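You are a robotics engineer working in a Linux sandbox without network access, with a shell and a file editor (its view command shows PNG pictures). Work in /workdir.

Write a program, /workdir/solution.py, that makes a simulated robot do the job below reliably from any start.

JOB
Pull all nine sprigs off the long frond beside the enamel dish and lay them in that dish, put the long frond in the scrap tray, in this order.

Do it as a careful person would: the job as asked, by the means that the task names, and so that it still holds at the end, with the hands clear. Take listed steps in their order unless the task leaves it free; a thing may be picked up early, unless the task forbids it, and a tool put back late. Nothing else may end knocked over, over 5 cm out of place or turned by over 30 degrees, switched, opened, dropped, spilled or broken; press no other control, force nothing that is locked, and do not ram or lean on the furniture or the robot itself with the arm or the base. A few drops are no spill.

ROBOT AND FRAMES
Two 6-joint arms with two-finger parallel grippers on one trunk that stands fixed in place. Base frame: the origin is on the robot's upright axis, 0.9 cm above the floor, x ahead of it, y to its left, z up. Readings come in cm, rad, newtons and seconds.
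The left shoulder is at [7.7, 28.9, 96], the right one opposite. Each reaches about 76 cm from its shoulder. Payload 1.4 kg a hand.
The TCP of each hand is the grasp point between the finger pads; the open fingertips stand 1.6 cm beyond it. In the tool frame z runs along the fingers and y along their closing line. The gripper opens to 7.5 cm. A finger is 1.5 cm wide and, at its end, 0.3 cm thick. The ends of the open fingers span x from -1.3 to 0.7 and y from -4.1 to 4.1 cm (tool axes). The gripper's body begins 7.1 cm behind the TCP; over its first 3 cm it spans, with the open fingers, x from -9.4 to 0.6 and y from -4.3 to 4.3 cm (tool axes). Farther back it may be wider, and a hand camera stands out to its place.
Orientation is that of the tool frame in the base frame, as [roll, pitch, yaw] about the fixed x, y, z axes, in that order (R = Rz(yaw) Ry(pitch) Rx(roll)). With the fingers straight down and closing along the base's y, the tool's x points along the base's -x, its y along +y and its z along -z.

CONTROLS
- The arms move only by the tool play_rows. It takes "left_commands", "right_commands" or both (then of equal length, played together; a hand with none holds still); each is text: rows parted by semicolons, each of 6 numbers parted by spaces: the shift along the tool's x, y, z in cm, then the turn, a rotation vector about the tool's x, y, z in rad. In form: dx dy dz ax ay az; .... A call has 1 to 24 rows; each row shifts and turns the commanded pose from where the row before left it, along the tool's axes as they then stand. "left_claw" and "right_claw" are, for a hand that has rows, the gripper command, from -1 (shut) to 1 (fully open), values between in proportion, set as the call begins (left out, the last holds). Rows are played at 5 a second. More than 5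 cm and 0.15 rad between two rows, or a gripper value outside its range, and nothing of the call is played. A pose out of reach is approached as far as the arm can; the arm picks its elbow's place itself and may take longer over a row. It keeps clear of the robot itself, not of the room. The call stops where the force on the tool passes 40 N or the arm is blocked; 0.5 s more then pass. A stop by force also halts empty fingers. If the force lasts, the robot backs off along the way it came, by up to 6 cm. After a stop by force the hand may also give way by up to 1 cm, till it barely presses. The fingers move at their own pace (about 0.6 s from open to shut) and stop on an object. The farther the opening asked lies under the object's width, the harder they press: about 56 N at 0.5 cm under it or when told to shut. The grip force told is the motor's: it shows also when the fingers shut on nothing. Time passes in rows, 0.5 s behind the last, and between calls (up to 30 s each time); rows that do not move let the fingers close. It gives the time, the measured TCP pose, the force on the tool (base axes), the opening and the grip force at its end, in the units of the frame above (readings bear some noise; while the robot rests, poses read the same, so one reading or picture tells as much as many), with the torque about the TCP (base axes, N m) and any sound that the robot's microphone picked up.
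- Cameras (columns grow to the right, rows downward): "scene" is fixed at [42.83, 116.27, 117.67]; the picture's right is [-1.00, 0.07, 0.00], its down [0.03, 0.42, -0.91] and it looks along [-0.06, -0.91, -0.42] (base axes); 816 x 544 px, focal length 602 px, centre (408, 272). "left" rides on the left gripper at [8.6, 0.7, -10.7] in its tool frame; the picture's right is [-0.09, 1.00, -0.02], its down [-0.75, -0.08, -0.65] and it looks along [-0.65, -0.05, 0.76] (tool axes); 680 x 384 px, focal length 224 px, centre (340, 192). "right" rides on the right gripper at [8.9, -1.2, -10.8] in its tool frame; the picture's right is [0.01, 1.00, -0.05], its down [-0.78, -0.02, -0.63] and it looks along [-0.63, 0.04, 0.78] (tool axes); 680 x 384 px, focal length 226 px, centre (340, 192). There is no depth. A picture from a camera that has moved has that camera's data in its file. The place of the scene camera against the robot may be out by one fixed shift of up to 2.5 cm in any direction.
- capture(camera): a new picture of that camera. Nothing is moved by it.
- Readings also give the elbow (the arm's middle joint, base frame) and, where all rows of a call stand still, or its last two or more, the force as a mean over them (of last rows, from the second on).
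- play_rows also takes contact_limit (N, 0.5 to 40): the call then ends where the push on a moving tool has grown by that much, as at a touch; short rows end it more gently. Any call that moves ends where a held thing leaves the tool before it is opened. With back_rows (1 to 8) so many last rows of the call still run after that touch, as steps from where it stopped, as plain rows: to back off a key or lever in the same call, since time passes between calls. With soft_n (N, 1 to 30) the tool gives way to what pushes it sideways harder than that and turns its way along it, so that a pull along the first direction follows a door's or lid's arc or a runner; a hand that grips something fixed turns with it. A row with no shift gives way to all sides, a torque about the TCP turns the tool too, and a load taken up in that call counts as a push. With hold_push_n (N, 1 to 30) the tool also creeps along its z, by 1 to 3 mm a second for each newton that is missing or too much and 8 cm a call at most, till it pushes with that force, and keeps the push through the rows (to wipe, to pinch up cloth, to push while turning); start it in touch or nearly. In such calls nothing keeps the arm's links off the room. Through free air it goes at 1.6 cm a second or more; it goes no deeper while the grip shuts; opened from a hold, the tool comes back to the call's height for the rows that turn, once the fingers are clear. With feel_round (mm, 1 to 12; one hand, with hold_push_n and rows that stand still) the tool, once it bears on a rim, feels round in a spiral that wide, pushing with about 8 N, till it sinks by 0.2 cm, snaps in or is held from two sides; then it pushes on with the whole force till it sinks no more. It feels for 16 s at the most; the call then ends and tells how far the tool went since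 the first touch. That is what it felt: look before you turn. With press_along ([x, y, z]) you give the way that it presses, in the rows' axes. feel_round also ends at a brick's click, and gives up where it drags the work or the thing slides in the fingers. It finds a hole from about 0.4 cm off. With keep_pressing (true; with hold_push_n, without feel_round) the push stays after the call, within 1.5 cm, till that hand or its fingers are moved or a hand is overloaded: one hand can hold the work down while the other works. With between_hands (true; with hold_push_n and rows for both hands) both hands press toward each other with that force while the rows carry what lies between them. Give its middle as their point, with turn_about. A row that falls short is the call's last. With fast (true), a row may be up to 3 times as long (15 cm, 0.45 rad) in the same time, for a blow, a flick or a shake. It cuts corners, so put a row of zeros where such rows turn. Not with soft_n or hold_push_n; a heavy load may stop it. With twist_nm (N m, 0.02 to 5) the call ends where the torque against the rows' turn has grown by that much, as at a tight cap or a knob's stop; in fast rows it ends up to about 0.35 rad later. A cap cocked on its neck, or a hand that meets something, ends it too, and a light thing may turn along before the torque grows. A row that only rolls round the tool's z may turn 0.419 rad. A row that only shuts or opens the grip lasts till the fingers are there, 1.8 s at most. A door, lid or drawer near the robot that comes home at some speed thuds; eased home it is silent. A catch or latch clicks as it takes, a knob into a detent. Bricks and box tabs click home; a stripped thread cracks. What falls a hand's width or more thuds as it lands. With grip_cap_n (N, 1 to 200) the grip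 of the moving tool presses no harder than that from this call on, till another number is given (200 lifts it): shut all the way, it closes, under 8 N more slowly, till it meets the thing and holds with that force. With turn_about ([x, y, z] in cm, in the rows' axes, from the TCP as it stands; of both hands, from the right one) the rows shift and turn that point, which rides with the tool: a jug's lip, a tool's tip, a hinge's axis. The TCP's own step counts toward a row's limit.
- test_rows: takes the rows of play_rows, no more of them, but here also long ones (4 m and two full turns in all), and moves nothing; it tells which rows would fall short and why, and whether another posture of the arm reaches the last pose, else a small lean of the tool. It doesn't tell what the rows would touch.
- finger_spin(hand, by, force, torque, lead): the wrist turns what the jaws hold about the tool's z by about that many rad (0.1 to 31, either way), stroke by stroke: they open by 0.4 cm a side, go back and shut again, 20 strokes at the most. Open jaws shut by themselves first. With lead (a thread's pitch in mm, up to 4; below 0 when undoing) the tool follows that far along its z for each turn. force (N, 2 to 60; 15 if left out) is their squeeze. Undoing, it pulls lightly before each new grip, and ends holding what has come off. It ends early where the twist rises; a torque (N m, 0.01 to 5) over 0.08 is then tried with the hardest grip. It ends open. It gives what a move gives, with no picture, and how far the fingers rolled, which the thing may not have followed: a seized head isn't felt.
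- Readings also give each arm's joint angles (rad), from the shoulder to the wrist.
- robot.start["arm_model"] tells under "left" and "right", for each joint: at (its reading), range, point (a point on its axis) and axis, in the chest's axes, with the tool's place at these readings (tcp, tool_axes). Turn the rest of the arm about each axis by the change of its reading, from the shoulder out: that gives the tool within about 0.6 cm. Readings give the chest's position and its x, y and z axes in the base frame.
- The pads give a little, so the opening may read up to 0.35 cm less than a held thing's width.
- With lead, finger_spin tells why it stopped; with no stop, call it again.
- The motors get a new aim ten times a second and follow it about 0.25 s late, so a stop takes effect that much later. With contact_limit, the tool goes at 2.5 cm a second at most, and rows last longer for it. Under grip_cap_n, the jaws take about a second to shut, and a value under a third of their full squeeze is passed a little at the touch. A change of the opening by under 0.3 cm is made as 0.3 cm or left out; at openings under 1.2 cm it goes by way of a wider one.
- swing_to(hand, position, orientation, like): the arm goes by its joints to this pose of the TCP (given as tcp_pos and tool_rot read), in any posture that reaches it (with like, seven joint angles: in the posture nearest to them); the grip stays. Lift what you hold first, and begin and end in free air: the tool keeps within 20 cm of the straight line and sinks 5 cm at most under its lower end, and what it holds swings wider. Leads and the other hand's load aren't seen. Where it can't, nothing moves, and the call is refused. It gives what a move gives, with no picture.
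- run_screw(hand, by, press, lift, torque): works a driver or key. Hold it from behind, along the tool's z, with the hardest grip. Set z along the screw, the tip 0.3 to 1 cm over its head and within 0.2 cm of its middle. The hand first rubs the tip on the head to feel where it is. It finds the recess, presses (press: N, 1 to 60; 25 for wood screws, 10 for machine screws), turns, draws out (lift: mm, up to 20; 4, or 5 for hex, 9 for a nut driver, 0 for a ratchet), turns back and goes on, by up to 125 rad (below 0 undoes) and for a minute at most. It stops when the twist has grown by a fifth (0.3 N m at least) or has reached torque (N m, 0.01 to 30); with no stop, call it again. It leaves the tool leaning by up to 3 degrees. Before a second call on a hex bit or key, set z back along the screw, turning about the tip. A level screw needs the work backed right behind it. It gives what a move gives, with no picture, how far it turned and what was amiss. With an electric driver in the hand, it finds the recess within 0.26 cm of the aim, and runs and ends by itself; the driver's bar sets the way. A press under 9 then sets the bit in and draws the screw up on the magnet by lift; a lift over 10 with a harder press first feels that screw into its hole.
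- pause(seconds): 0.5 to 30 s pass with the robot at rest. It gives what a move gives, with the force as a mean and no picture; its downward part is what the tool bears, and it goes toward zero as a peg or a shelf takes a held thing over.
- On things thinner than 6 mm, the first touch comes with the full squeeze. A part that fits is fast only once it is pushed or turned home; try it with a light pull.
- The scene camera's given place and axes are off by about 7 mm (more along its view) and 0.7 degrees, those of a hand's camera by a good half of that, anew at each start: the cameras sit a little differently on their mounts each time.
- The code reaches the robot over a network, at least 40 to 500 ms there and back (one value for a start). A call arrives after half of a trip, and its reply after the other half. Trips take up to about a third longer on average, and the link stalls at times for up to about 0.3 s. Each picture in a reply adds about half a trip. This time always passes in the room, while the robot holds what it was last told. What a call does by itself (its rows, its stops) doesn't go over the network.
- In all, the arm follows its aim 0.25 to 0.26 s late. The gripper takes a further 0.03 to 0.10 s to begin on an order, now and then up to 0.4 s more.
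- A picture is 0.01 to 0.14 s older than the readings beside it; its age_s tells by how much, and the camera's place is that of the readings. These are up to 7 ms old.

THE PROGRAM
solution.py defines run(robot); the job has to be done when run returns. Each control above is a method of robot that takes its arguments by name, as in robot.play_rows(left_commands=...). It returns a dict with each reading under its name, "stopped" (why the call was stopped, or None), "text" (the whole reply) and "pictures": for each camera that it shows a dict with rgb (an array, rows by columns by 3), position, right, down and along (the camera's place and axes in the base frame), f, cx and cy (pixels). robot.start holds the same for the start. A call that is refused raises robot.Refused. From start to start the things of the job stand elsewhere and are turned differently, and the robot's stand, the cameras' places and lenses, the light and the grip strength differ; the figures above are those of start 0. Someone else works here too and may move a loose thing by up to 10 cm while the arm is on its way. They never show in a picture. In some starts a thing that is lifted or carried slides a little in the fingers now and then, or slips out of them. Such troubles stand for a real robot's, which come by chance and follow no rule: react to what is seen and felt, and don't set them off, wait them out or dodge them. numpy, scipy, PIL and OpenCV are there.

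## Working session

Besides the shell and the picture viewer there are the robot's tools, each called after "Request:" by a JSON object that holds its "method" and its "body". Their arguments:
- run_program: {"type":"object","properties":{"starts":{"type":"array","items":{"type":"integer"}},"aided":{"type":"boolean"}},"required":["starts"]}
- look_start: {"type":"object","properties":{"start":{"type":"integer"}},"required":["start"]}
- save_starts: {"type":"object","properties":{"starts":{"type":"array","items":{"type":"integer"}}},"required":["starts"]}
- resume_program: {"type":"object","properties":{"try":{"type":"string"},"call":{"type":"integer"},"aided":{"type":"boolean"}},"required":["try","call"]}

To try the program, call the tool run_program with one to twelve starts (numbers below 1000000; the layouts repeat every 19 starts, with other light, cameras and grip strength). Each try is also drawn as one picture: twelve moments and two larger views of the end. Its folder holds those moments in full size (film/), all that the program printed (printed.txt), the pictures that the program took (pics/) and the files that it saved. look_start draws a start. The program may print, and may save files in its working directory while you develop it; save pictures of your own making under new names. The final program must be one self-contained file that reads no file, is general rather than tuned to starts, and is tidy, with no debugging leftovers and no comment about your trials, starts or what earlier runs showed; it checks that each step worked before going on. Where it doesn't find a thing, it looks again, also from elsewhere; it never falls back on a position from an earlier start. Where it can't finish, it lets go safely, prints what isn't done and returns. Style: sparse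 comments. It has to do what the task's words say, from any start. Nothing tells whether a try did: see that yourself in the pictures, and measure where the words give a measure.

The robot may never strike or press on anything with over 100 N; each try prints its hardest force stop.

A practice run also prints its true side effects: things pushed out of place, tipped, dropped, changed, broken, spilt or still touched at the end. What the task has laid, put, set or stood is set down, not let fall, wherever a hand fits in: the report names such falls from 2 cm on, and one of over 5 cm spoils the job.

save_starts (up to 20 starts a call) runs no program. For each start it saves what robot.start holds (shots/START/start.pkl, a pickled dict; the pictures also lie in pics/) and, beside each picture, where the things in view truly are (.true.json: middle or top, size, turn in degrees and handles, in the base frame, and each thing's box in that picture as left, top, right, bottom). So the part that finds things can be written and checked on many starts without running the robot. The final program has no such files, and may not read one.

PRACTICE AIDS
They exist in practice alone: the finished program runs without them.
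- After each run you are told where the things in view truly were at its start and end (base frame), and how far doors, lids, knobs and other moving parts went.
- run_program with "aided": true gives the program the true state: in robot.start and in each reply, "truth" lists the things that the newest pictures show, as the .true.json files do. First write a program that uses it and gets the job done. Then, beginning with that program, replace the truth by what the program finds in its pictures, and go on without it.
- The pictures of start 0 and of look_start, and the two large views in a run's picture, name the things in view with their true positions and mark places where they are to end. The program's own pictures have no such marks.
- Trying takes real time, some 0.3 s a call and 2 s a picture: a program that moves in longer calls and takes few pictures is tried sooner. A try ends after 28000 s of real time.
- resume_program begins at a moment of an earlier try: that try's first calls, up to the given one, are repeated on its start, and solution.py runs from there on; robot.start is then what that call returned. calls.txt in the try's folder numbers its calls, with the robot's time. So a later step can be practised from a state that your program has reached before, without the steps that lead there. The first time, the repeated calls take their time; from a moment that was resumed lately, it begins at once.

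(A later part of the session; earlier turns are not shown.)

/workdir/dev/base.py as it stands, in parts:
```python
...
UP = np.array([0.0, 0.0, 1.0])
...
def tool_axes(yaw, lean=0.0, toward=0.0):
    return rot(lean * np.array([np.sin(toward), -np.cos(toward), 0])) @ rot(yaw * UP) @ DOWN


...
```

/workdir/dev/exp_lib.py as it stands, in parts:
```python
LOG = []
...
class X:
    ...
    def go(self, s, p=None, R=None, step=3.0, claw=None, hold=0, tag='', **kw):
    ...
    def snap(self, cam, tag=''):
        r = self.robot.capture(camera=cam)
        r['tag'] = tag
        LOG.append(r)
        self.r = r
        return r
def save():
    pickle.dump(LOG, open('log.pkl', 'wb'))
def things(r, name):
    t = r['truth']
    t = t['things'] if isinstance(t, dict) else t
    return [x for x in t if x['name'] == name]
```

Request:
{"method": "run_program", "body": {"starts": [7], "aided": true}}

```text
start 7: the program ran to its end; ended at 40 s after 34 calls; force stops 0; side effects: long frond is still touched; picture: runs/003_start7/film.png
truly, at the start (base frame, cm): enamel dish middle [45.2, 17.3, 77.1], turned 102.0 degrees; leafy sprig middle [51.1, -30.1, 76.5], turned 99.0 degrees; leafy sprig middle [42.4, -32.0, 76.5], turned 99.0 degrees; leafy sprig middle [49.4, -22.8, 76.5], turned 99.0 degrees; leafy sprig middle [41.3, -24.4, 76.5], turned 99.0 degrees; leafy sprig middle [47.9, -15.2, 76.5], turned 99.0 degrees; leafy sprig middle [40.8, -16.1, 76.5], turned 99.0 degrees; leafy sprig middle [46.7, -8.6, 76.5], turned 99.0 degrees; leafy sprig middle [40.2, -9.1, 76.5], turned 99.0 degrees; leafy sprig middle [42.2, -3.7, 76.5], turned 99.0 degrees; long frond middle [45.6, -23.6, 75.9], turned 99.0 degrees; scrap tray top [40.7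, 60.4, 76.0], turned 90.0 degrees
truly, at the end (base frame, cm): enamel dish middle [45.2, 17.3, 77.1], turned 102.0 degrees; leafy sprig middle [50.8, -30.2, 80.8], turned 97.0 degrees; leafy sprig middle [42.0, -31.8, 80.9], turned 97.0 degrees; leafy sprig middle [49.4, -22.8, 80.8], turned 97.0 degrees; leafy sprig middle [41.2, -24.2, 80.9], turned 97.0 degrees; leafy sprig middle [48.1, -15.2, 80.8], turned 97.0 degrees; leafy sprig middle [41.0, -15.8, 80.9], turned 97.0 degrees; leafy sprig middle [47.1, -8.6, 80.9], turned 97.0 degrees; leafy sprig middle [40.6, -8.8, 80.9], turned 97.0 degrees; leafy sprig middle [42.8, -3.5, 80.9], turned 97.0 degrees; long frond middle [45.5, -23.5, 80.2], turned 97.0 degrees; scrap tray top [40.7, 60.4, 76.0], turned 90.0 degrees
-3.138, -0.002, -1.419]
right_contact_force: [-0.6, 1.2, 1.0]
right_torque: [0.01, -0.02, 0.03]
right_gripper_width: 3.78
right_gripper_force: 0.0
right_joint angles: [-0.063, 0.756, 0.0, 1.639, 0.744, 1.571, -1.785]
right_elbow: [26.11, -31.2, 115.19]
right joints allow a turn about the tool's z of: [4.014, -0.175]
chest position: [-0.02, -0.0, 96.02]
chest axes: [[1.0, 0.0, 0.0], [0.0, 1.0, 0.0], [0.0, 0.0, 1.0]]
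stopped in row 15 (right hand): the force on the tool changed by as much as was asked; the commanded pose now lies on the row's line, as far along as the tool got
 right t 33.5 cmd [ 47.83 -36.93  77.29] err [0.01 0.06 0.  ] rot [-0.   0.   0.1] F [-0.3, 0.1, 1.1] w 3.78 0.0 None [] 
 right t 38.0 cmd [ 47.83 -36.93  77.29] err [ 0.05  0.07 -0.01] rot [0.1 0.1 0.1] F [1.0, -0.4, 1.7] w 0.48 18.3 None [] 
 right t 39.8 cmd [ 47.83 -36.93  82.29] err [-0.48  0.   -0.62] rot [0.1 0.7 0.1] F [-1.0, 0.4, -1.4] w 0.48 19.1 None [] 
[{'name': 'enamel dish', 'centre': [45.2, 17.3, 77.1], 'size': [29.0, 20.0, 3.0], 'yaw': 102.0, 'tilt': 0, 'foot_top_z': [75.6, 78.6]}, {'name': 'leafy sprig', 'centre': [50.8, -30.2, 80.8], 'size': [6.1, 8.1, 1.8], 'yaw': 97.0, 'tilt': 1, 'foot_top_z': [79.8, 81.8]}, {'name': 'leafy sprig', 'centre': [42.0, -31.8, 80.9], 'size': [5.5, 8.4, 1.8], 'yaw': 97.0, 'tilt': 1, 'foot_top_z': [79.9, 81.9]}, {'name': 'leafy sprig', 'centre': [49.4, -22.8, 80.8], 'size': [5.6, 7.2, 1.8], 'yaw': 97.0, 'tilt': 1, 'foot_top_z': [79.9, 81.8]}, {'name': 'leafy sprig', 'centre': [41.2, -24.2, 80.9], 'size': [5.1, 8.1, 1.8], 'yaw': 97.0, 'tilt': 1, 'foot_top_z': [80.0, 81.9]}, {'name': 'leafy sprig', 'centre': [48.1, -15.2, 80.8], 'size': [5.4, 6.6, 1.8], 'yaw': 97.0, 'tilt': 1, 'foot_top_z': [79.9, 81.8]}, {'name': 'leafy sprig', 'centre': [41.0, -15.8, 80.9], 'size': [5.7, 6.4, 1.8], 'yaw': 97.0, 'tilt': 1, 'foot_top_z': [80.0, 81.9]}, {'name': 'leafy sprig', 'centre': [47.1, -8.6, 80.9], 'size': [4.4, 6.5, 1.8], 'yaw': 97.0, 'tilt': 1, 'foot_top_z': [79.9, 81.8]}, {'name': 'leafy sprig', 'centre': [40.6, -8.8, 80.9], 'size': [5.6, 5.4, 1.8], 'yaw': 97.0, 'tilt': 1, 'foot_top_z': [80.0, 81.9]}, {'name': 'leafy sprig', 'centre': [42.8, -3.5, 80.9], 'size': [6.6, 4.5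, 1.8], 'yaw': 97.0, 'tilt': 1, 'foot_top_z': [80.0, 81.8]}, {'name': 'long frond', 'centre': [45.5, -23.5, 80.2], 'size': [33.0, 0.6, 0.6], 'yaw': 97.0, 'tilt': 1, 'foot_top_z': [79.9, 80.6]}, {'name': 'scrap tray', 'top': [40.7, 60.4, 76.0], 'size': [36.6, 10.6], 'yaw': 90.0}]
```

```bash
cd /workdir; ls runs/003_start7 runs/003_start7/pics; grep -v -E "^(left_|chest|\[\{)" runs/003_start7/printed.txt | cut -c1-220; head -5 runs/003_start7/calls.txt | cut -c1-200
cat > dev/mont.py <<'EOF'
import sys,cv2,numpy as np,glob
out,cols,scale=sys.argv[1],int(sys.argv[2]),float(sys.argv[3])
fs=sys.argv[4:]
ims=[cv2.imread(f) for f in fs]
h,w=ims[0].shape[:2]
ims=[cv2.resize(i,(int(w*scale),int(h*scale)),interpolation=cv2.INTER_AREA if scale<1 else cv2.INTER_CUBIC) for i in ims]
for f,i in zip(fs,ims): cv2.putText(i,f.split('/')[-1][:-4],(4,14),0,.5,(0,0,255),1)
while len(ims)%cols: ims.append(ims[0]*0)
cv2.imwrite(out,np.vstack([np.hstack(ims[r:r+cols]) for r in range(0,len(ims),cols)]))
EOF
python3 dev/mont.py v/a.png 2 1 $(ls runs/003_start7/pics/*right.png | tail -n +2 | grep -v XX| sed -n '1,3p;5p;8,9p')
```

```text
runs/003_start7:
calls.txt
film
film.png
log.pkl
pics
printed.txt
solution.py

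runs/003_start7/pics:
000_left.json
000_left.png
000_right.json
000_right.png
000_scene.json
000_scene.png
006_right.json
006_right.png
008_right.json
008_right.png
010_right.json
010_right.png
013_right.json
013_right.png
015_right.json
015_right.png
017_right.json
017_right.png
030_right.json
030_right.png
031_scene.json
031_scene.png
037_right.json
037_right.png
040_right.json
040_right.png
041_scene.json
041_scene.png
 right t 2.8 cmd [ 45.6 -23.6  95.6] err [ 0.04 -0.05  0.18] rot [ 0.4 -0.2  0.3] F [-2.4, 0.4, -1.1] w 0.0 45.8 None [] 
t: 2.8
right_tcp_pos: [45.64, -23.65, 95.78]
right_tool_rot: [3.135, 0.154, -3.138]
right_contact_force: [-2.4, 0.4, -1.1]
right_torque: [0.01, -0.01, 0.02]
right_gripper_width: 0.0
right_gripper_force: 45.8
right_joint angles: [0.15, 0.543, 0.0, 1.204, 1.243, 1.587, 0.145]
right_elbow: [21.39, -27.69, 118.59]
right joints allow a turn about the tool's z of: [1.92, -2.269]
dict_keys(['stopped', 'text', 't', 'left_tcp_pos', 'left_tool_rot', 'left_contact_force', 'left_torque', 'left_gripper_width', 'left_gripper_force', 'left_joint angles', 'left_elbow', 'right_tcp_pos', 'right_tool_rot', '
 right t 3.7 cmd [ 45.6 -23.6  95.6] err [ 0.04 -0.05  0.2 ] rot [ 0.4 -0.2  0.3] F [-0.9, -0.2, 0.0] w 0.0 46.0 None [] 
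 right t 4.6 cmd [ 45.6 -23.6  95.6] err [ 0.04 -0.05  0.2 ] rot [ 0.4 -0.2  0.3] F [-1.7, -0.7, -0.2] w 0.0 45.5 None [] 
 right t 5.4 cmd [ 45.6 -23.6  95.6] err [ 0.04 -0.05  0.2 ] rot [ 0.4 -0.2  0.3] F [-1.2, -0.1, 0.3] w 0.0 45.6 None [] 
taken
 right t 7.3 cmd [ 48.6 -33.6  87.6] err [ 0.07 -0.24  0.23] rot [-0.1 -0.2 -0.4] F [-3.7, 0.2, -0.7] w 7.48 0.0 None [] 
 right t 8.9 cmd [ 48.6 -23.6  87.6] err [-0.11  0.01  0.28] rot [ 0.4 -0.5  0.1] F [-1.2, -1.4, -0.1] w 7.48 0.0 None [] 
 right t 10.6 cmd [ 48.6 -13.6  87.6] err [-0.1   0.06  0.18] rot [ 0.4 -0.2 -0.1] F [-2.2, -1.3, -0.5] w 7.48 0.1 None [] 
 right t 14.3 cmd [ 47.71 -36.93  85.6 ] err [ 0.06  0.03 -0.15] rot [-0.1  0.5 -0.4] F [0.9, -0.4, -0.9] w 3.78 0.1 None [] 
 right t 15.5 cmd [ 47.71 -36.93  80.6 ] err [0.06 0.06 0.26] rot [-0.  -0.2 -0.4] F [0.5, 0.3, 1.4] w 3.78 0.0 None [] 
 right t 17.0 cmd [ 47.71 -36.93  79.6 ] err [0.05 0.1  0.34] rot [-0.  -0.1 -0.4] F [0.8, 0.2, 0.6] w 3.78 0.0 None [] 
 right t 18.2 cmd [ 47.71 -36.93  79.2 ] err [0.05 0.11 0.29] rot [-0.  -0.1 -0.4] F [-0.7, 1.1, -0.7] w 3.78 0.1 None [] 
 right t 19.5 cmd [ 47.71 -36.93  78.8 ] err [0.09 0.02 0.29] rot [-0.  -0.2 -0.4] F [0.3, -0.1, 0.8] w 3.78 0.1 None [] 
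 right t 20.8 cmd [ 47.71 -36.93  78.4 ] err [0.09 0.09 0.3 ] rot [-0.1 -0.2 -0.3] F [0.0, 1.0, 0.0] w 3.78 0.1 None [] 
 right t 22.0 cmd [ 47.71 -36.93  78.  ] err [0.05 0.07 0.18] rot [-0.1 -0.1 -0.3] F [0.7, -0.8, 0.8] w 3.78 0.0 None [] 
 right t 23.2 cmd [ 47.71 -36.93  77.6 ] err [0.1  0.07 0.27] rot [-0.1 -0.2 -0.3] F [-0.1, 0.0, 0.7] w 3.78 0.1 None [] 
 right t 24.5 cmd [ 47.71 -36.93  77.2 ] err [0.09 0.1  0.28] rot [-0.1 -0.1 -0.3] F [0.6, 0.8, 0.3] w 3.78 0.1 None [] 
 right t 25.8 cmd [ 47.71 -36.93  76.8 ] err [0.03 0.07 0.47] rot [-0.1 -0.2 -0.3] F [-0.6, -0.2, 3.6] w 3.78 0.2 None [] 
 right t 27.0 cmd [ 47.71 -36.93  76.4 ] err [0.03 0.06 0.85] rot [-0.1 -0.2 -0.3] F [-2.2, 1.3, 3.2] w 3.76 0.1 None [] 
 right t 28.5 cmd [ 47.71 -36.93  80.6 ] err [-0.15 -0.03 -0.06] rot [-0.1  0.4 -0.3] F [0.3, -0.5, -0.4] w 3.78 0.0 None [] 
 right t 32.2 cmd [ 47.71 -36.93  75.6 ] err [0.12 0.   1.69] rot [-0.1 -0.2 -0.3] F [-0.6, 1.2, 1.0] w 3.78 0.0 stopped in row 15 (right hand): the force on the tool changed by as much as was asked; the commanded pose n
t: 32.2
right_tcp_pos: [47.83, -36.93, 77.29]
right_tool_rot: [-3.138, -0.002, -1.419]
right_contact_force: [-0.6, 1.2, 1.0]
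right_torque: [0.01, -0.02, 0.03]
right_gripper_width: 3.78
right_gripper_force: 0.0
right_joint angles: [-0.063, 0.756, 0.0, 1.639, 0.744, 1.571, -1.785]
right_elbow: [26.11, -31.2, 115.19]
right joints allow a turn about the tool's z of: [4.014, -0.175]
stopped in row 15 (right hand): the force on the tool changed by as much as was asked; the commanded pose now lies on the row's line, as far along as the tool got
 right t 33.5 cmd [ 47.83 -36.93  77.29] err [0.01 0.06 0.  ] rot [-0.   0.   0.1] F [-0.3, 0.1, 1.1] w 3.78 0.0 None [] 
 right t 38.0 cmd [ 47.83 -36.93  77.29] err [ 0.05  0.07 -0.01] rot [0.1 0.1 0.1] F [1.0, -0.4, 1.7] w 0.48 18.3 None [] 
 right t 39.8 cmd [ 47.83 -36.93  82.29] err [-0.48  0.   -0.62] rot [0.1 0.7 0.1] F [-1.0, 0.4, -1.4] w 0.48 19.1 None [] 
1 2.8 s play_rows
2 3.7 s play_rows
3 4.6 s play_rows
4 5.4 s play_rows
5 5.5 s capture
```

View /workdir/v/a.png

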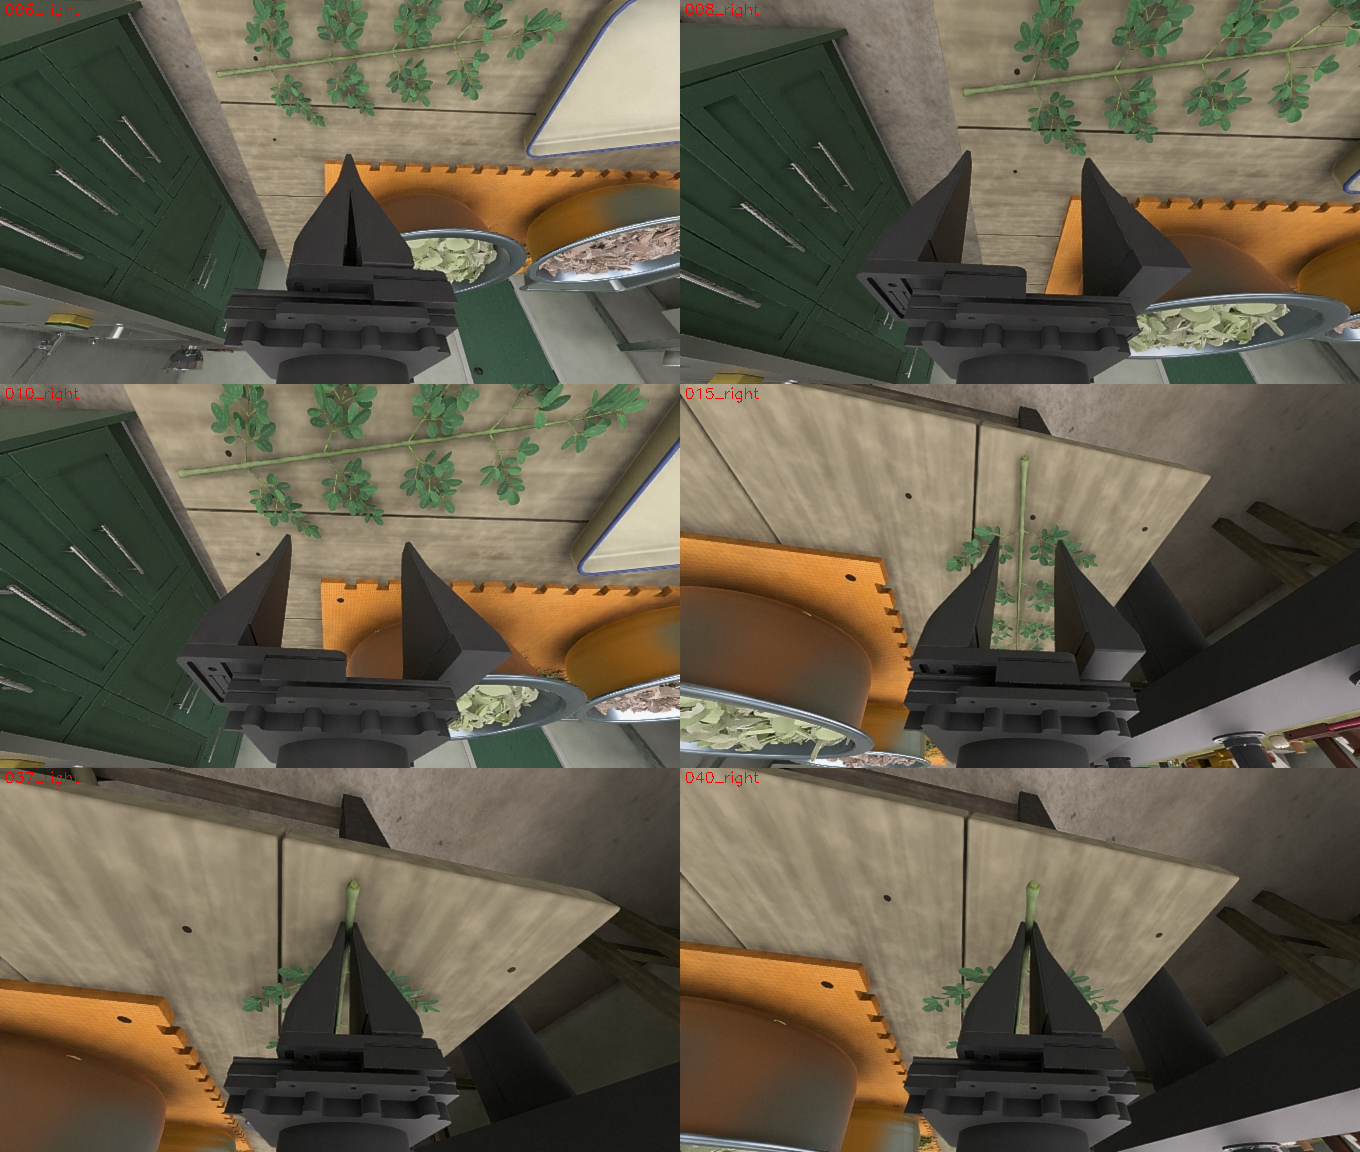

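```bash
cd /workdir; cat > dev/rect.py <<'EOF'
exec(open('dev/base.py').read())
L=pickle.load(open('runs/003_start7/log.pkl','rb'))
T=L[0]['truth']
f=[t for t in T if t['name']=='long frond'][0]
c=np.array(f['centre']);a=np.radians(f['yaw']);u=np.array([np.cos(a),np.sin(a),0]);v=np.cross(UP,u)
for t in T:
    if 'sprig' in t['name']:
        d=np.array(t['centre'])-c; print(round(d@u+16.5,2),round(d@v,2),t['size'])
def proj(p,P):
    d=P-p['position'];z=d@p['along']
    return np.stack([p['cx']+p['f']*(d@p['right'])/z,p['cy']+p['f']*(d@p['down'])/z],-1)
S=16
gx,gy=np.meshgrid(np.arange(-20,26,1/S),np.arange(11,-11,-1/S))
P=c+gx[...,None]*u+gy[...,None]*v
out=[]
for r,cam in [(L[0],'scene')]+[(L[i],'right') for i in (1,2,3,4,5)]:
    p=r['pictures'][cam]
    m=proj(p,P).astype(np.float32)
    im=cv2.remap(p['rgb'][...,::-1].copy(),m[...,0]-.5,m[...,1]-.5,cv2.INTER_CUBIC)
    for s in(-16.5,16.5): cv2.circle(im,(int((s+20)*S),11*S),3,(0,0,255),-1)
    for t in T:
        if 'sprig' in t['name']:
            d=np.array(t['centre'])-c; x,y=(d@u+20)*S,(11-d@v)*S; w,h=np.array(t['size'][:2])*S/2
            cv2.rectangle(im,(int(x-w),int(y-h)),(int(x+w),int(y+h)),(255,0,255),1)
    out.append(im)
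cv2.imwrite('v/a.png',np.vstack([np.hstack(out[i:i+2]) for i in (0,2,4)]))
EOF
python3 dev/rect.py
```

```text
9.22 -4.42 [6.1, 8.1, 1.8]
8.7 4.47 [5.5, 8.4, 1.8]
16.7 -3.88 [5.6, 7.2, 1.8]
16.38 4.37 [5.1, 8.1, 1.8]
24.44 -3.59 [5.4, 6.6, 1.8]
24.66 3.57 [5.7, 6.4, 1.8]
31.14 -3.43 [4.4, 6.5, 1.8]
31.67 3.07 [5.6, 5.4, 1.8]
36.69 0.25 [6.6, 4.5, 1.8]
```

View /workdir/v/a.png

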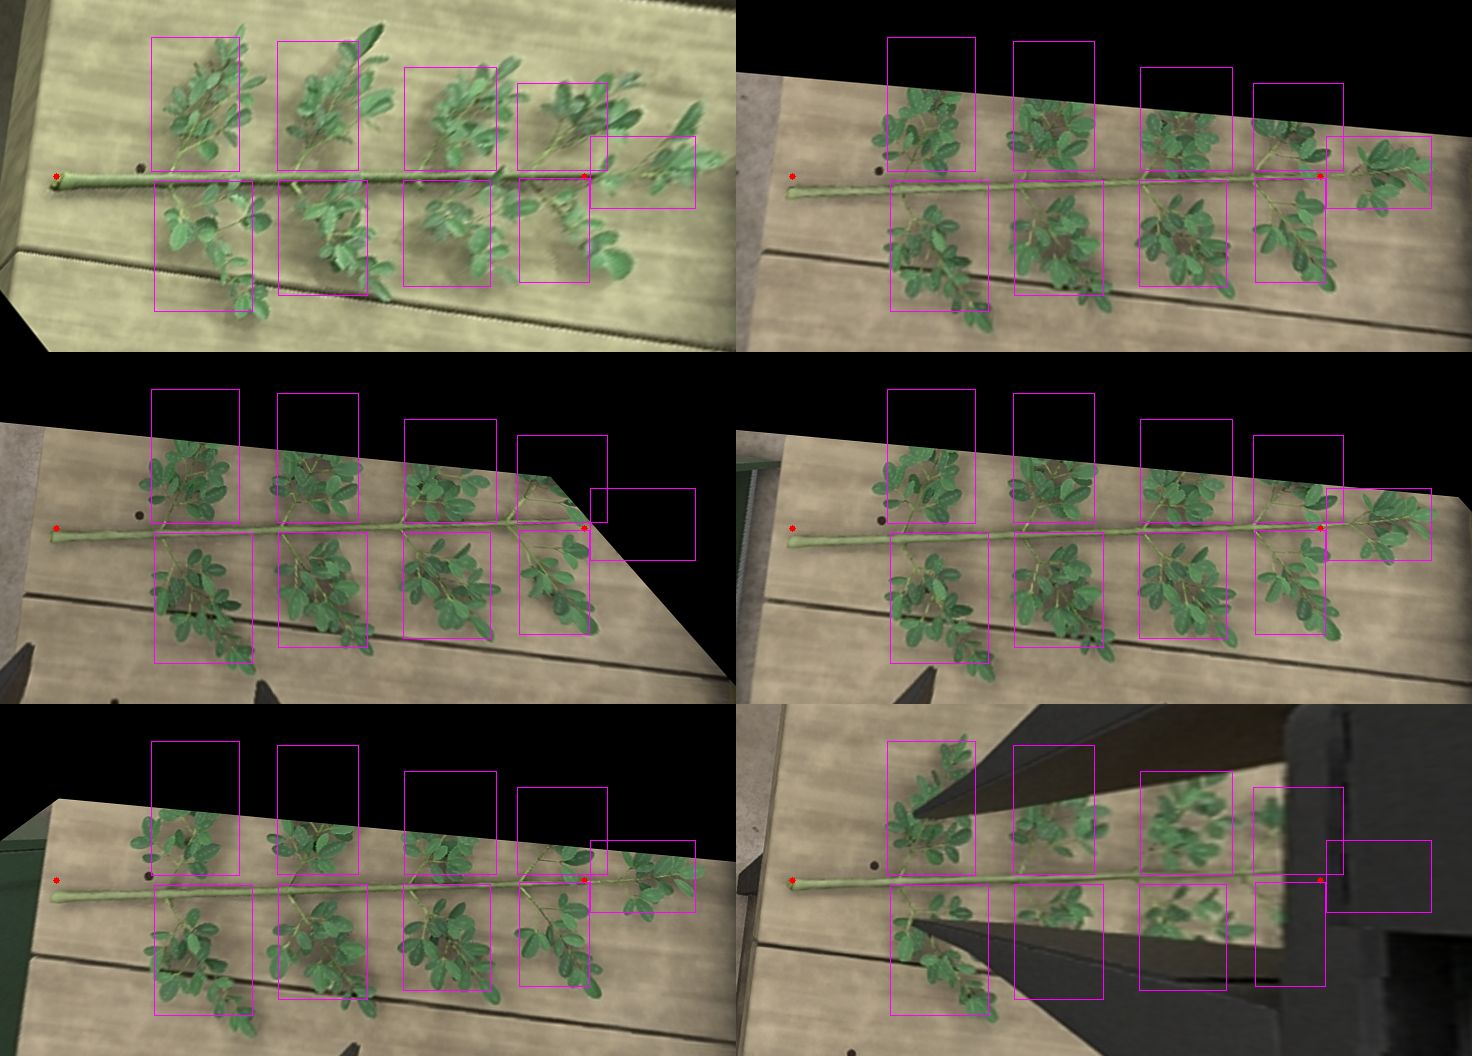

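Request:
{"method": "save_starts", "body": {"starts": [19,20,21,22,23,24,25,26,27,28,29,30,31,32,33,34,35,36,37,38]}}

```text
shots/19: start.pkl, pics/000_scene.true.json, pics/000_right.true.json, pics/000_left.true.json
shots/20: start.pkl, pics/000_scene.true.json, pics/000_right.true.json, pics/000_left.true.json
shots/21: start.pkl, pics/000_scene.true.json, pics/000_right.true.json, pics/000_left.true.json
shots/22: start.pkl, pics/000_scene.true.json, pics/000_right.true.json, pics/000_left.true.json
shots/23: start.pkl, pics/000_scene.true.json, pics/000_right.true.json, pics/000_left.true.json
shots/24: start.pkl, pics/000_scene.true.json, pics/000_right.true.json, pics/000_left.true.json
shots/25: start.pkl, pics/000_scene.true.json, pics/000_right.true.json, pics/000_left.true.json
shots/26: start.pkl, pics/000_scene.true.json, pics/000_right.true.json, pics/000_left.true.json
shots/27: start.pkl, pics/000_scene.true.json, pics/000_right.true.json, pics/000_left.true.json
shots/28: start.pkl, pics/000_scene.true.json, pics/000_right.true.json, pics/000_left.true.json
shots/29: start.pkl, pics/000_scene.true.json, pics/000_right.true.json, pics/000_left.true.json
shots/30: start.pkl, pics/000_scene.true.json, pics/000_right.true.json, pics/000_left.true.json
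shots/31: start.pkl, pics/000_scene.true.json, pics/000_right.true.json, pics/000_left.true.json
shots/32: start.pkl, pics/000_scene.true.json, pics/000_right.true.json, pics/000_left.true.json
shots/33: start.pkl, pics/000_scene.true.json, pics/000_right.true.json, pics/000_left.true.json
shots/34: start.pkl, pics/000_scene.true.json, pics/000_right.true.json, pics/000_left.true.json
shots/35: start.pkl, pics/000_scene.true.json, pics/000_right.true.json, pics/000_left.true.json
shots/36: start.pkl, pics/000_scene.true.json, pics/000_right.true.json, pics/000_left.true.json
shots/37: start.pkl, pics/000_scene.true.json, pics/000_right.true.json, pics/000_left.true.json
shots/38: start.pkl, pics/000_scene.true.json, pics/000_right.true.json, pics/000_left.true.json
```

```bash
cd /workdir; python3 -c "
import json,pickle,numpy as np
for i in range(39):
    T={};sp={}
    for c in ['scene','left','right']:
        for t in json.load(open(f'shots/{i}/pics/000_{c}.true.json'))['things']:
            T.setdefault(t['name'],t)
            if 'sprig' in t['name']: sp[tuple(t['size'])]=t
    f=T['long frond'];e=T['enamel dish'];s=T['scrap tray']
    if i>=19: print(i,f['centre'],f['size'][0],f['yaw'],e['centre'],e['size'][0],e['yaw'],s['top'],s['size'][0],s['yaw'], len(sp), round(sum(map(sum,sp)),1))
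    else: print(round(sum(map(sum,sp)),1),end=' ')
"
cat > dev/e2.py <<'EOF'
def frond(r):
    f = things(r, 'long frond')[0]
    c = np.array(f['centre']); a = np.radians(f['yaw']); u = np.array([np.cos(a), np.sin(a), 0])
    return c - 16.5*u, a, u, np.cross(UP, u)
def show(r):
    print('   TRUTH', [(t['name'][-5:], t['centre'], t['yaw'], t['tilt']) for t in r['truth'] if t['name'] in('long frond','leafy sprig')][-4:])
def run(robot):
    x = X(robot)
    LOG.append(robot.start)
    z0 = 75.6
    try:
        x.go('right', [44, -22, 81.5], tool_axes(np.radians(95)))
        r = x.snap('scene'); show(r)
        for (s, ang, d, cap) in [(33, 0, 3.0, 5), (28.8, 52, 3.0, 10), (28.8, -52, 1.8, 30)]:
            b, a, u, v = frond(r)
            h = a + np.radians(ang); e = np.array([np.cos(h), np.sin(h), 0])
            g = b + s*u + d*e
            toward = np.arctan2(g[1]-30, g[0]-6)
            R = tool_axes(h - np.pi, 0.2, toward)
            x.go('left', g + [0,0,8], R, claw=0.3)
            x.snap('left')
            x.go('left', g + [0,0,1.0], R, step=1)
            x.snap('left')
            x.go('left', hold=6, claw=-1, grip_cap_n=cap, tag='close')
            show(x.snap('left'))
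            for k in range(6):
                x.go('left', x.cmd['left'][0] + 0.5*e, hold=2, tag='pull')
                print('     right F', x.r['right_contact_force'], x.r['right_tcp_pos'], [l for l in x.r['text'].split('\n') if not l.startswith(('left','right','chest','t:'))])
            show(x.snap('left'))
            x.go('left', x.cmd['left'][0] + [0,0,1])
            x.go('left', [44 + ang/15, 24, 82])
            x.go('left', [44 + ang/15, 24, 77], step=0.4, contact_limit=3)
            x.snap('left')
            x.go('left', claw=0.3, hold=3)
            x.go('left', x.cmd['left'][0] + [0,0,8])
            x.snap('left')
            r = x.snap('scene'); show(r)
    finally:
        save()
EOF
cat dev/base.py dev/exp_lib.py dev/e2.py > solution.py; tail -3 runs/003_start7/calls.txt
```

```text
127.4 127.4 127.4 127.4 127.4 127.4 127.4 127.4 127.4 127.4 127.4 127.4 127.4 127.4 127.4 127.4 127.4 127.4 127.4 19 [57.1, -30.1, 74.4] 33.0 92.0 [49.6, 9.3, 75.6] 29.0 96.0 [49.4, 56.3, 74.5] 36.6 103.0 9 127.4
20 [40.5, -33.0, 76.3] 33.0 76.0 [40.4, 6.1, 77.5] 29.0 92.0 [36.3, 45.1, 76.4] 36.6 86.0 9 127.4
21 [44.0, -30.5, 76.2] 33.0 98.0 [38.2, 12.9, 77.4] 29.0 91.0 [38.7, 52.2, 76.3] 36.6 102.0 9 127.4
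22 [43.8, -29.3, 74.5] 33.0 92.0 [43.6, 11.1, 75.7] 29.0 102.0 [38.0, 49.5, 74.6] 36.6 81.0 9 127.4
23 [56.8, -37.8, 74.8] 33.0 97.0 [53.0, 3.0, 76.0] 29.0 82.0 [55.5, 42.4, 74.9] 36.6 92.0 9 127.4
24 [46.4, -27.0, 76.1] 33.0 69.0 [49.0, 16.5, 77.3] 29.0 101.0 [51.0, 59.1, 76.2] 36.6 87.0 9 127.4
25 [45.5, -22.2, 74.4] 33.0 111.0 [35.3, 18.7, 75.6] 29.0 100.0 [35.4, 56.9, 74.5] 36.6 112.0 9 127.4
26 [45.6, -23.6, 75.9] 33.0 99.0 [45.2, 17.3, 77.1] 29.0 102.0 [40.7, 60.4, 76.0] 36.6 90.0 9 127.4
27 [51.8, -21.7, 75.2] 33.0 103.0 [45.7, 20.7, 76.4] 29.0 96.0 [41.8, 57.6, 75.3] 36.6 81.0 9 127.4
28 [47.1, -22.9, 74.5] 33.0 96.0 [41.5, 17.0, 75.7] 29.0 85.0 [42.2, 53.1, 74.6] 36.6 108.0 9 127.4
29 [38.1, -27.7, 75.8] 33.0 86.0 [41.2, 12.8, 77.0] 29.0 95.0 [36.0, 49.0, 75.9] 36.6 95.0 9 127.4
30 [55.0, -13.4, 75.3] 33.0 110.0 [51.4, 29.6, 76.5] 29.0 93.0 [53.1, 65.9, 75.4] 36.6 92.0 9 127.4
31 [53.2, -30.8, 75.4] 33.0 109.0 [50.2, 8.8, 76.6] 29.0 90.0 [54.3, 44.5, 75.5] 36.6 98.0 9 127.4
32 [43.0, -24.6, 75.2] 33.0 62.0 [41.7, 14.6, 76.4] 29.0 98.0 [40.2, 57.1, 75.3] 36.6 82.0 9 127.4
33 [48.1, -22.8, 75.1] 33.0 75.0 [46.1, 15.4, 76.3] 29.0 100.0 [46.2, 57.0, 75.2] 36.6 81.0 9 127.4
34 [45.3, -27.9, 75.8] 33.0 115.0 [39.5, 14.2, 77.0] 29.0 100.0 [31.0, 50.4, 75.9] 36.6 94.0 9 127.4
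35 [45.4, -19.2, 74.3] 33.0 91.0 [42.7, 22.9, 75.5] 29.0 84.0 [36.5, 60.5, 74.4] 36.6 109.0 9 127.4
36 [43.2, -32.9, 75.8] 33.0 108.0 [39.5, 12.3, 77.0] 29.0 93.0 [40.2, 48.2, 75.9] 36.6 101.0 9 127.4
37 [49.4, -31.7, 74.8] 33.0 119.0 [51.9, 10.5, 76.0] 29.0 87.0 [50.0, 46.2, 74.9] 36.6 88.0 9 127.4
38 [57.1, -30.1, 74.4] 33.0 92.0 [49.6, 9.3, 75.6] 29.0 96.0 [49.4, 56.3, 74.5] 36.6 103.0 9 127.4
32 39.8 s play_rows
33 40.0 s capture
34 40.1 s capture
```

Request:
{"method": "resume_program", "body": {"try": "003_start7", "call": 34, "aided": true}}

```text
start 7: the program ran to its end; ended at 125 s after 65 calls; force stops 0; side effects: long frond is still touched; picture: runs/005_start7/film.png
truly, at the start (base frame, cm): enamel dish middle [45.2, 17.3, 77.1], turned 102.0 degrees; leafy sprig middle [51.1, -30.1, 76.5], turned 99.0 degrees; leafy sprig middle [42.4, -32.0, 76.5], turned 99.0 degrees; leafy sprig middle [49.4, -22.8, 76.5], turned 99.0 degrees; leafy sprig middle [41.3, -24.4, 76.5], turned 99.0 degrees; leafy sprig middle [47.9, -15.2, 76.5], turned 99.0 degrees; leafy sprig middle [40.8, -16.1, 76.5], turned 99.0 degrees; leafy sprig middle [46.7, -8.6, 76.5], turned 99.0 degrees; leafy sprig middle [40.2, -9.1, 76.5], turned 99.0 degrees; leafy sprig middle [42.2, -3.7, 76.5], turned 99.0 degrees; long frond middle [45.6, -23.6, 75.9], turned 99.0 degrees; scrap tray top [40.7, 60.4, 76.0], turned 90.0 degrees
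truly, at the end (base frame, cm): enamel dish middle [44.4, 17.2, 77.1], turned 104.0 degrees; leafy sprig middle [48.6, -15.9, 80.9], turned 93.0 degrees; leafy sprig middle [39.7, -16.8, 80.8], turned 93.0 degrees; leafy sprig middle [47.7, -8.4, 80.4], turned 93.0 degrees; leafy sprig middle [39.4, -9.2, 80.3], turned 93.0 degrees; leafy sprig middle [46.9, -0.7, 79.8], turned 93.0 degrees; leafy sprig middle [39.8, -0.9, 79.7], turned 93.0 degrees; leafy sprig middle [47.1, 6.1, 76.9], turned 87.0 degrees; leafy sprig middle [40.5, 6.8, 76.9], turned 103.0 degrees; leafy sprig middle [42.2, 11.6, 76.9], turned 94.0 degrees; long frond middle [43.8, -8.9, 79.7], turned 93.0 degrees; scrap tray top [40.7, 60.4, 76.0], turned 90.0 degrees; steel bowl middle [74.1, 32.3, 82.2], turned 117.0 degrees; scrap tray middle [40.7, 60.4, 77.4], turned 90.0 degrees; large steel basin middle [82.0, -6.3, 83.0], turned 145.0 degrees
e left t 106.9 cmd [43.78  4.47 80.7 ] err [-0.05 -0.33  0.3 ] rot [-0.5  0.  -0.3] F [-1.1, -1.3, 1.3] w 0.0 46.1 None [] 
   TRUTH [('sprig', [46.7, 5.7, 79.3], 92.0, 4), ('sprig', [40.5, 6.8, 76.9], 103.0, 0), ('sprig', [42.8, 11.1, 78.9], 92.0, 4), ('frond', [43.7, -9.1, 79.7], 92.0, 4)]
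pull left t 108.4 cmd [44.15  4.81 80.7 ] err [-0.27 -0.65  0.14] rot [-0.6  0.2 -0.5] F [-1.9, 0.1, 0.2] w 0.0 46.5 None [] 
     right F [0.3, 1.2, 0.1] [44.38, -22.17, 82.05] []
pull left t 109.7 cmd [44.52  5.14 80.7 ] err [-0.5  -0.89  0.15] rot [-1.   0.4 -0.7] F [-1.0, -1.0, 0.6] w 0.0 46.0 None [] 
     right F [1.8, 1.3, -0.9] [44.48, -22.14, 82.04] []
pull left t 110.9 cmd [44.89  5.48 80.7 ] err [-0.29 -0.71  0.21] rot [-1.2  0.4 -0.3] F [-0.4, -0.3, 0.7] w 0.0 46.1 None [] 
     right F [0.0, -0.4, 0.5] [44.59, -22.11, 82.02] ['heard: pop']
pull left t 112.2 cmd [45.27  5.81 80.7 ] err [-0.21 -0.52  0.06] rot [-1.   0.5 -0.2] F [-0.4, -0.1, 0.0] w 0.0 45.6 None [] 
     right F [0.0, -0.2, 0.0] [44.59, -22.11, 82.02] []
pull left t 113.6 cmd [45.64  6.15 80.7 ] err [-0.33 -0.4  -0.06] rot [-0.8  0.6 -0.2] F [0.6, 0.5, 0.7] w 0.0 46.4 None [] 
     right F [0.0, -0.2, -0.2] [44.59, -22.11, 82.02] []
pull left t 115.0 cmd [46.01  6.48 80.7 ] err [-0.25 -0.35 -0.01] rot [-0.8  0.4 -0.1] F [-0.4, -0.7, 0.3] w 0.0 45.9 None [] 
     right F [-0.6, 0.5, 0.1] [44.59, -22.11, 82.02] []
   TRUTH [('sprig', [47.1, 6.0, 76.9], 87.0, 0), ('sprig', [40.5, 6.8, 76.9], 103.0, 0), ('sprig', [42.5, 11.2, 78.9], 93.0, 4), ('frond', [43.8, -9.0, 79.7], 93.0, 4)]
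 left t 116.0 cmd [46.01  6.48 81.7 ] err [-0.47 -0.27 -0.71] rot [-0.3  1.  -0.1] F [0.9, -1.7, -0.7] w 0.0 46.4 None [] 
 left t 117.9 cmd [40.53 24.   82.  ] err [ 0.97 -3.53 -0.12] rot [0.6 0.4 0.1] F [0.6, 0.1, 0.0] w 0.0 46.0 None [] 
 left t 121.2 cmd [40.53 24.   77.  ] err [ 1.08 -3.61  0.94] rot [0.4 0.1 0. ] F [-0.1, 0.2, 0.1] w 0.0 46.2 stopped in row 13 (left hand): the force on the tool changed by as much as was asked; the commanded pose now lies on the row's line, as far along as the tool got [] 
 left t 123.2 cmd [41.61 20.39 77.94] err [ 0.73 -0.62  0.49] rot [-1.1 -1.8 -0.3] F [0.2, 0.3, -0.5] w 4.84 0.0 None [] 
 left t 124.5 cmd [41.61 20.39 85.94] err [-0.29 -0.1  -0.52] rot [-0.4  0.3  0.1] F [-0.3, 0.2, -0.2] w 4.84 0.0 None [] 
   TRUTH [('sprig', [47.1, 6.1, 76.9], 87.0, 0), ('sprig', [40.5, 6.8, 76.9], 103.0, 0), ('sprig', [42.2, 11.6, 76.9], 94.0, 0), ('frond', [43.8, -8.9, 79.7], 93.0, 4)]
```

```bash
cd /workdir; cut -c1-200 runs/005_start7/printed.txt | grep -v "right F.*\[\]$" | head -44; ls runs/005_start7/pics/*.png | tr '\n' ' '; python3 dev/mont.py v/a.png 2 1 $(ls runs/005_start7/pics/*left.png | sed -n '3,4p;9,10p;15,16p')
```

```text
 right t 42.1 cmd [ 44.  -22.   81.5] err [ 0.29 -0.19  0.52] rot [ 0.1 -0.2  0.4] F [-1.0, -1.1, 0.2] w 0.48 18.7 None [] 
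   TRUTH [('sprig', [45.8, 5.8, 81.0], 94.0, 1), ('sprig', [39.3, 5.9, 81.0], 94.0, 1), ('sprig', [41.7, 11.1, 80.9], 94.0, 1), ('frond', [43.3, -9.0, 80.5], 94.0, 1)]
 left t 45.4 cmd [41.94 10.45 88.5 ] err [0.01 0.2  0.04] rot [ 0.2 -0.2  0.3] F [-2.1, 0.4, -0.7] w 4.9 0.1 None [] 
 left t 47.7 cmd [41.94 10.45 81.5 ] err [0.1  0.07 0.43] rot [-0.1 -0.7  0.4] F [-0.3, -0.7, 0.7] w 4.9 0.1 None [] 
close left t 52.7 cmd [41.94 10.45 81.5 ] err [-0.13  0.13  0.07] rot [-0.2 -0.2  0. ] F [0.2, -0.4, 0.7] w 0.0 39.8 None [] 
   TRUTH [('sprig', [45.8, 5.7, 79.3], 94.0, 4), ('sprig', [40.1, 6.1, 78.0], 98.0, 36), ('sprig', [41.7, 11.1, 78.9], 94.0, 4), ('frond', [43.3, -9.1, 79.7], 94.0, 4)]
pull left t 54.2 cmd [41.9  10.95 81.5 ] err [-0.01 -0.21  0.04] rot [-0.3 -0.3 -0.2] F [-0.2, -1.8, 1.4] w 0.0 39.8 None [] 
pull left t 55.5 cmd [41.87 11.45 81.5 ] err [ 0.12 -0.29  0.04] rot [-0.5 -0.5 -0.2] F [0.2, -1.0, 1.2] w 0.0 40.6 None [] 
pull left t 56.7 cmd [41.84 11.95 81.5 ] err [ 0.13 -0.15 -0.03] rot [-0.4 -0.3 -0.1] F [0.0, -0.8, -0.1] w 0.0 40.9 None [] 
pull left t 58.0 cmd [41.8  12.45 81.5 ] err [ 0.08 -0.05 -0.06] rot [-0.2 -0.1 -0.1] F [0.9, -0.9, 0.5] w 0.0 40.3 None [] 
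pull left t 59.2 cmd [41.77 12.95 81.5 ] err [-0.06 -0.09 -0.1 ] rot [-0.  -0.1 -0.1] F [0.7, 0.8, 0.0] w 0.0 40.5 None [] 
pull left t 60.5 cmd [41.73 13.45 81.5 ] err [-0.02  0.01 -0.15] rot [ 0. -0.  0.] F [0.0, -1.1, 0.5] w 0.0 39.9 None [] 
   TRUTH [('sprig', [45.8, 5.7, 79.3], 94.0, 4), ('sprig', [40.1, 6.1, 78.0], 98.0, 36), ('sprig', [41.7, 11.1, 78.9], 94.0, 4), ('frond', [43.3, -9.1, 79.7], 94.0, 4)]
 left t 61.6 cmd [41.73 13.45 82.5 ] err [-0.25  0.15 -0.41] rot [ 0.3  0.3 -0. ] F [-0.7, 0.9, 0.1] w 0.0 39.9 None [] 
 left t 63.1 cmd [44. 24. 82.] err [-0.21  0.05 -0.26] rot [0.3 0.4 0. ] F [0.2, -0.8, -1.0] w 0.0 39.8 None [] 
 left t 66.4 cmd [44. 24. 77.] err [0.05 0.04 0.87] rot [ 0.4 -0.4  0.1] F [0.6, 0.2, 1.4] w 0.0 40.7 stopped in row 13 (left hand): the force on the tool changed by as much as was asked; the commande
 left t 68.5 cmd [44.05 24.04 77.87] err [ 0.76 -0.09  0.37] rot [-0.1 -1.6 -0.4] F [0.7, -0.5, 2.4] w 4.84 0.0 None [] 
 left t 69.7 cmd [44.05 24.04 85.87] err [-0.01  0.21 -0.22] rot [ 0.3  0.4 -0.3] F [0.2, -0.4, -0.6] w 4.84 0.1 None [] 
   TRUTH [('sprig', [45.8, 5.7, 79.3], 94.0, 4), ('sprig', [39.6, 5.9, 78.0], 100.0, 36), ('sprig', [41.7, 11.1, 78.9], 94.0, 4), ('frond', [43.3, -9.1, 79.7], 94.0, 4)]
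 left t 72.4 cmd [39.95  4.85 87.7 ] err [-0.05  0.12  0.17] rot [-0.7  0.4 -0.3] F [-1.7, 1.5, -0.1] w 4.84 0.1 None [] 
 left t 74.6 cmd [39.95  4.85 80.7 ] err [0.07 0.01 0.48] rot [-0.6  0.5 -0.2] F [0.0, -1.3, 1.1] w 4.84 0.0 None [] 
close left t 79.5 cmd [39.95  4.85 80.7 ] err [-0.03  0.06  0.23] rot [-0.5  0.3  0.1] F [0.4, 0.6, 0.2] w 0.0 46.2 None [] 
   TRUTH [('sprig', [45.8, 5.7, 79.3], 94.0, 4), ('sprig', [40.4, 6.8, 76.9], 102.0, 0), ('sprig', [41.7, 11.1, 78.9], 94.0, 4), ('frond', [43.3, -9.1, 79.7], 94.0, 4)]
pull left t 81.0 cmd [39.54  5.13 80.7 ] err [-0.14  0.11 -0.21] rot [-0.2  0.8  0. ] F [0.3, 0.1, 0.3] w 0.0 45.8 None [] 
pull left t 82.2 cmd [39.13  5.41 80.7 ] err [-0.09  0.12 -0.21] rot [-0.2  0.8  0.2] F [-0.3, -0.9, 0.1] w 0.0 46.1 None [] 
pull left t 83.5 cmd [38.71  5.69 80.7 ] err [-0.11  0.19 -0.18] rot [-0.2  0.8  0.2] F [1.0, -0.8, -0.5] w 0.0 46.4 None [] 
pull left t 84.7 cmd [38.3   5.97 80.7 ] err [-0.09  0.2  -0.22] rot [-0.2  0.8  0.2] F [0.0, -0.4, 0.1] w 0.0 46.4 None [] 
pull left t 86.0 cmd [37.88  6.25 80.7 ] err [-0.1   0.22 -0.18] rot [-0.   0.8  0.1] F [-0.3, 0.0, 0.0] w 0.0 46.0 None [] 
pull left t 87.2 cmd [37.47  6.53 80.7 ] err [-0.12  0.27 -0.22] rot [-0.1  0.7  0.1] F [0.6, -0.7, 0.4] w 0.0 46.1 None [] 
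   TRUTH [('sprig', [45.8, 5.7, 79.3], 94.0, 4), ('sprig', [40.4, 6.8, 76.9], 102.0, 0), ('sprig', [41.7, 11.1, 78.9], 94.0, 4), ('frond', [43.3, -9.1, 79.7], 94.0, 4)]
 left t 88.3 cmd [37.47  6.53 81.7 ] err [-0.12  0.25 -0.24] rot [-0.3  0.6  0.1] F [0.4, -1.3, -0.6] w 0.0 45.9 None [] 
 left t 90.3 cmd [47.47 24.   82.  ] err [-0.05  0.17  0.05] rot [-0.4 -0.2  0.2] F [-0.9, -0.4, -0.1] w 0.0 46.1 None [] 
 left t 93.7 cmd [47.47 24.   77.  ] err [0.02 0.16 0.83] rot [-0.2  0.2  0.1] F [-0.7, -0.1, -0.6] w 0.0 45.9 stopped in row 13 (left hand): the force on the tool changed by as much as was asked; the
 left t 95.6 cmd [47.49 24.16 77.83] err [-0.05 -0.1   0.01] rot [-0.2  0.1  0.1] F [0.1, 0.3, 0.6] w 4.92 0.0 None [] 
 left t 96.8 cmd [47.49 24.16 85.83] err [-0.13 -0.23 -0.63] rot [-0.1  0.6 -0. ] F [1.1, 0.1, -0.7] w 4.92 0.1 None [] 
   TRUTH [('sprig', [45.8, 5.8, 79.3], 94.0, 4), ('sprig', [40.4, 6.8, 76.9], 102.0, 0), ('sprig', [41.8, 11.1, 78.9], 94.0, 4), ('frond', [43.3, -9.0, 79.7], 94.0, 4)]
 left t 100.7 cmd [43.78  4.47 87.7 ] err [-0.24 -0.14 -0.22] rot [-0.4  0.5  0. ] F [1.2, -1.5, 0.5] w 4.92 0.2 None [] 
 left t 103.0 cmd [43.78  4.47 80.7 ] err [ 0.17 -0.44  0.64] rot [-0.8 -0.5 -0. ] F [-0.2, 0.0, 0.5] w 4.92 0.0 None [] 
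close left t 106.9 cmd [43.78  4.47 80.7 ] err [-0.05 -0.33  0.3 ] rot [-0.5  0.  -0.3] F [-1.1, -1.3, 1.3] w 0.0 46.1 None [] 
   TRUTH [('sprig', [46.7, 5.7, 79.3], 92.0, 4), ('sprig', [40.5, 6.8, 76.9], 103.0, 0), ('sprig', [42.8, 11.1, 78.9], 92.0, 4), ('frond', [43.7, -9.1, 79.7], 92.0, 4)]
pull left t 108.4 cmd [44.15  4.81 80.7 ] err [-0.27 -0.65  0.14] rot [-0.6  0.2 -0.5] F [-1.9, 0.1, 0.2] w 0.0 46.5 None [] 
pull left t 109.7 cmd [44.52  5.14 80.7 ] err [-0.5  -0.89  0.15] rot [-1.   0.4 -0.7] F [-1.0, -1.0, 0.6] w 0.0 46.0 None [] 
pull left t 110.9 cmd [44.89  5.48 80.7 ] err [-0.29 -0.71  0.21] rot [-1.2  0.4 -0.3] F [-0.4, -0.3, 0.7] w 0.0 46.1 None [] 
     right F [0.0, -0.4, 0.5] [44.59, -22.11, 82.02] ['heard: pop']
runs/005_start7/pics/042_scene.png runs/005_start7/pics/044_scene.png runs/005_start7/pics/046_left.png runs/005_start7/pics/049_left.png runs/005_start7/pics/052_left.png runs/005_start7/pics/060_left.png runs/005_start7/pics/065_left.png runs/005_start7/pics/069_left.png runs/005_start7/pics/070_scene.png runs/005_start7/pics/072_left.png runs/005_start7/pics/074_left.png runs/005_start7/pics/077_left.png runs/005_start7/pics/085_left.png runs/005_start7/pics/090_left.png runs/005_start7/pics/094_left.png runs/005_start7/pics/095_scene.png runs/005_start7/pics/097_left.png runs/005_start7/pics/100_left.png runs/005_start7/pics/102_left.png runs/005_start7/pics/110_left.png runs/005_start7/pics/115_left.png runs/005_start7/pics/119_left.png runs/005_start7/pics/120_scene.png 
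```

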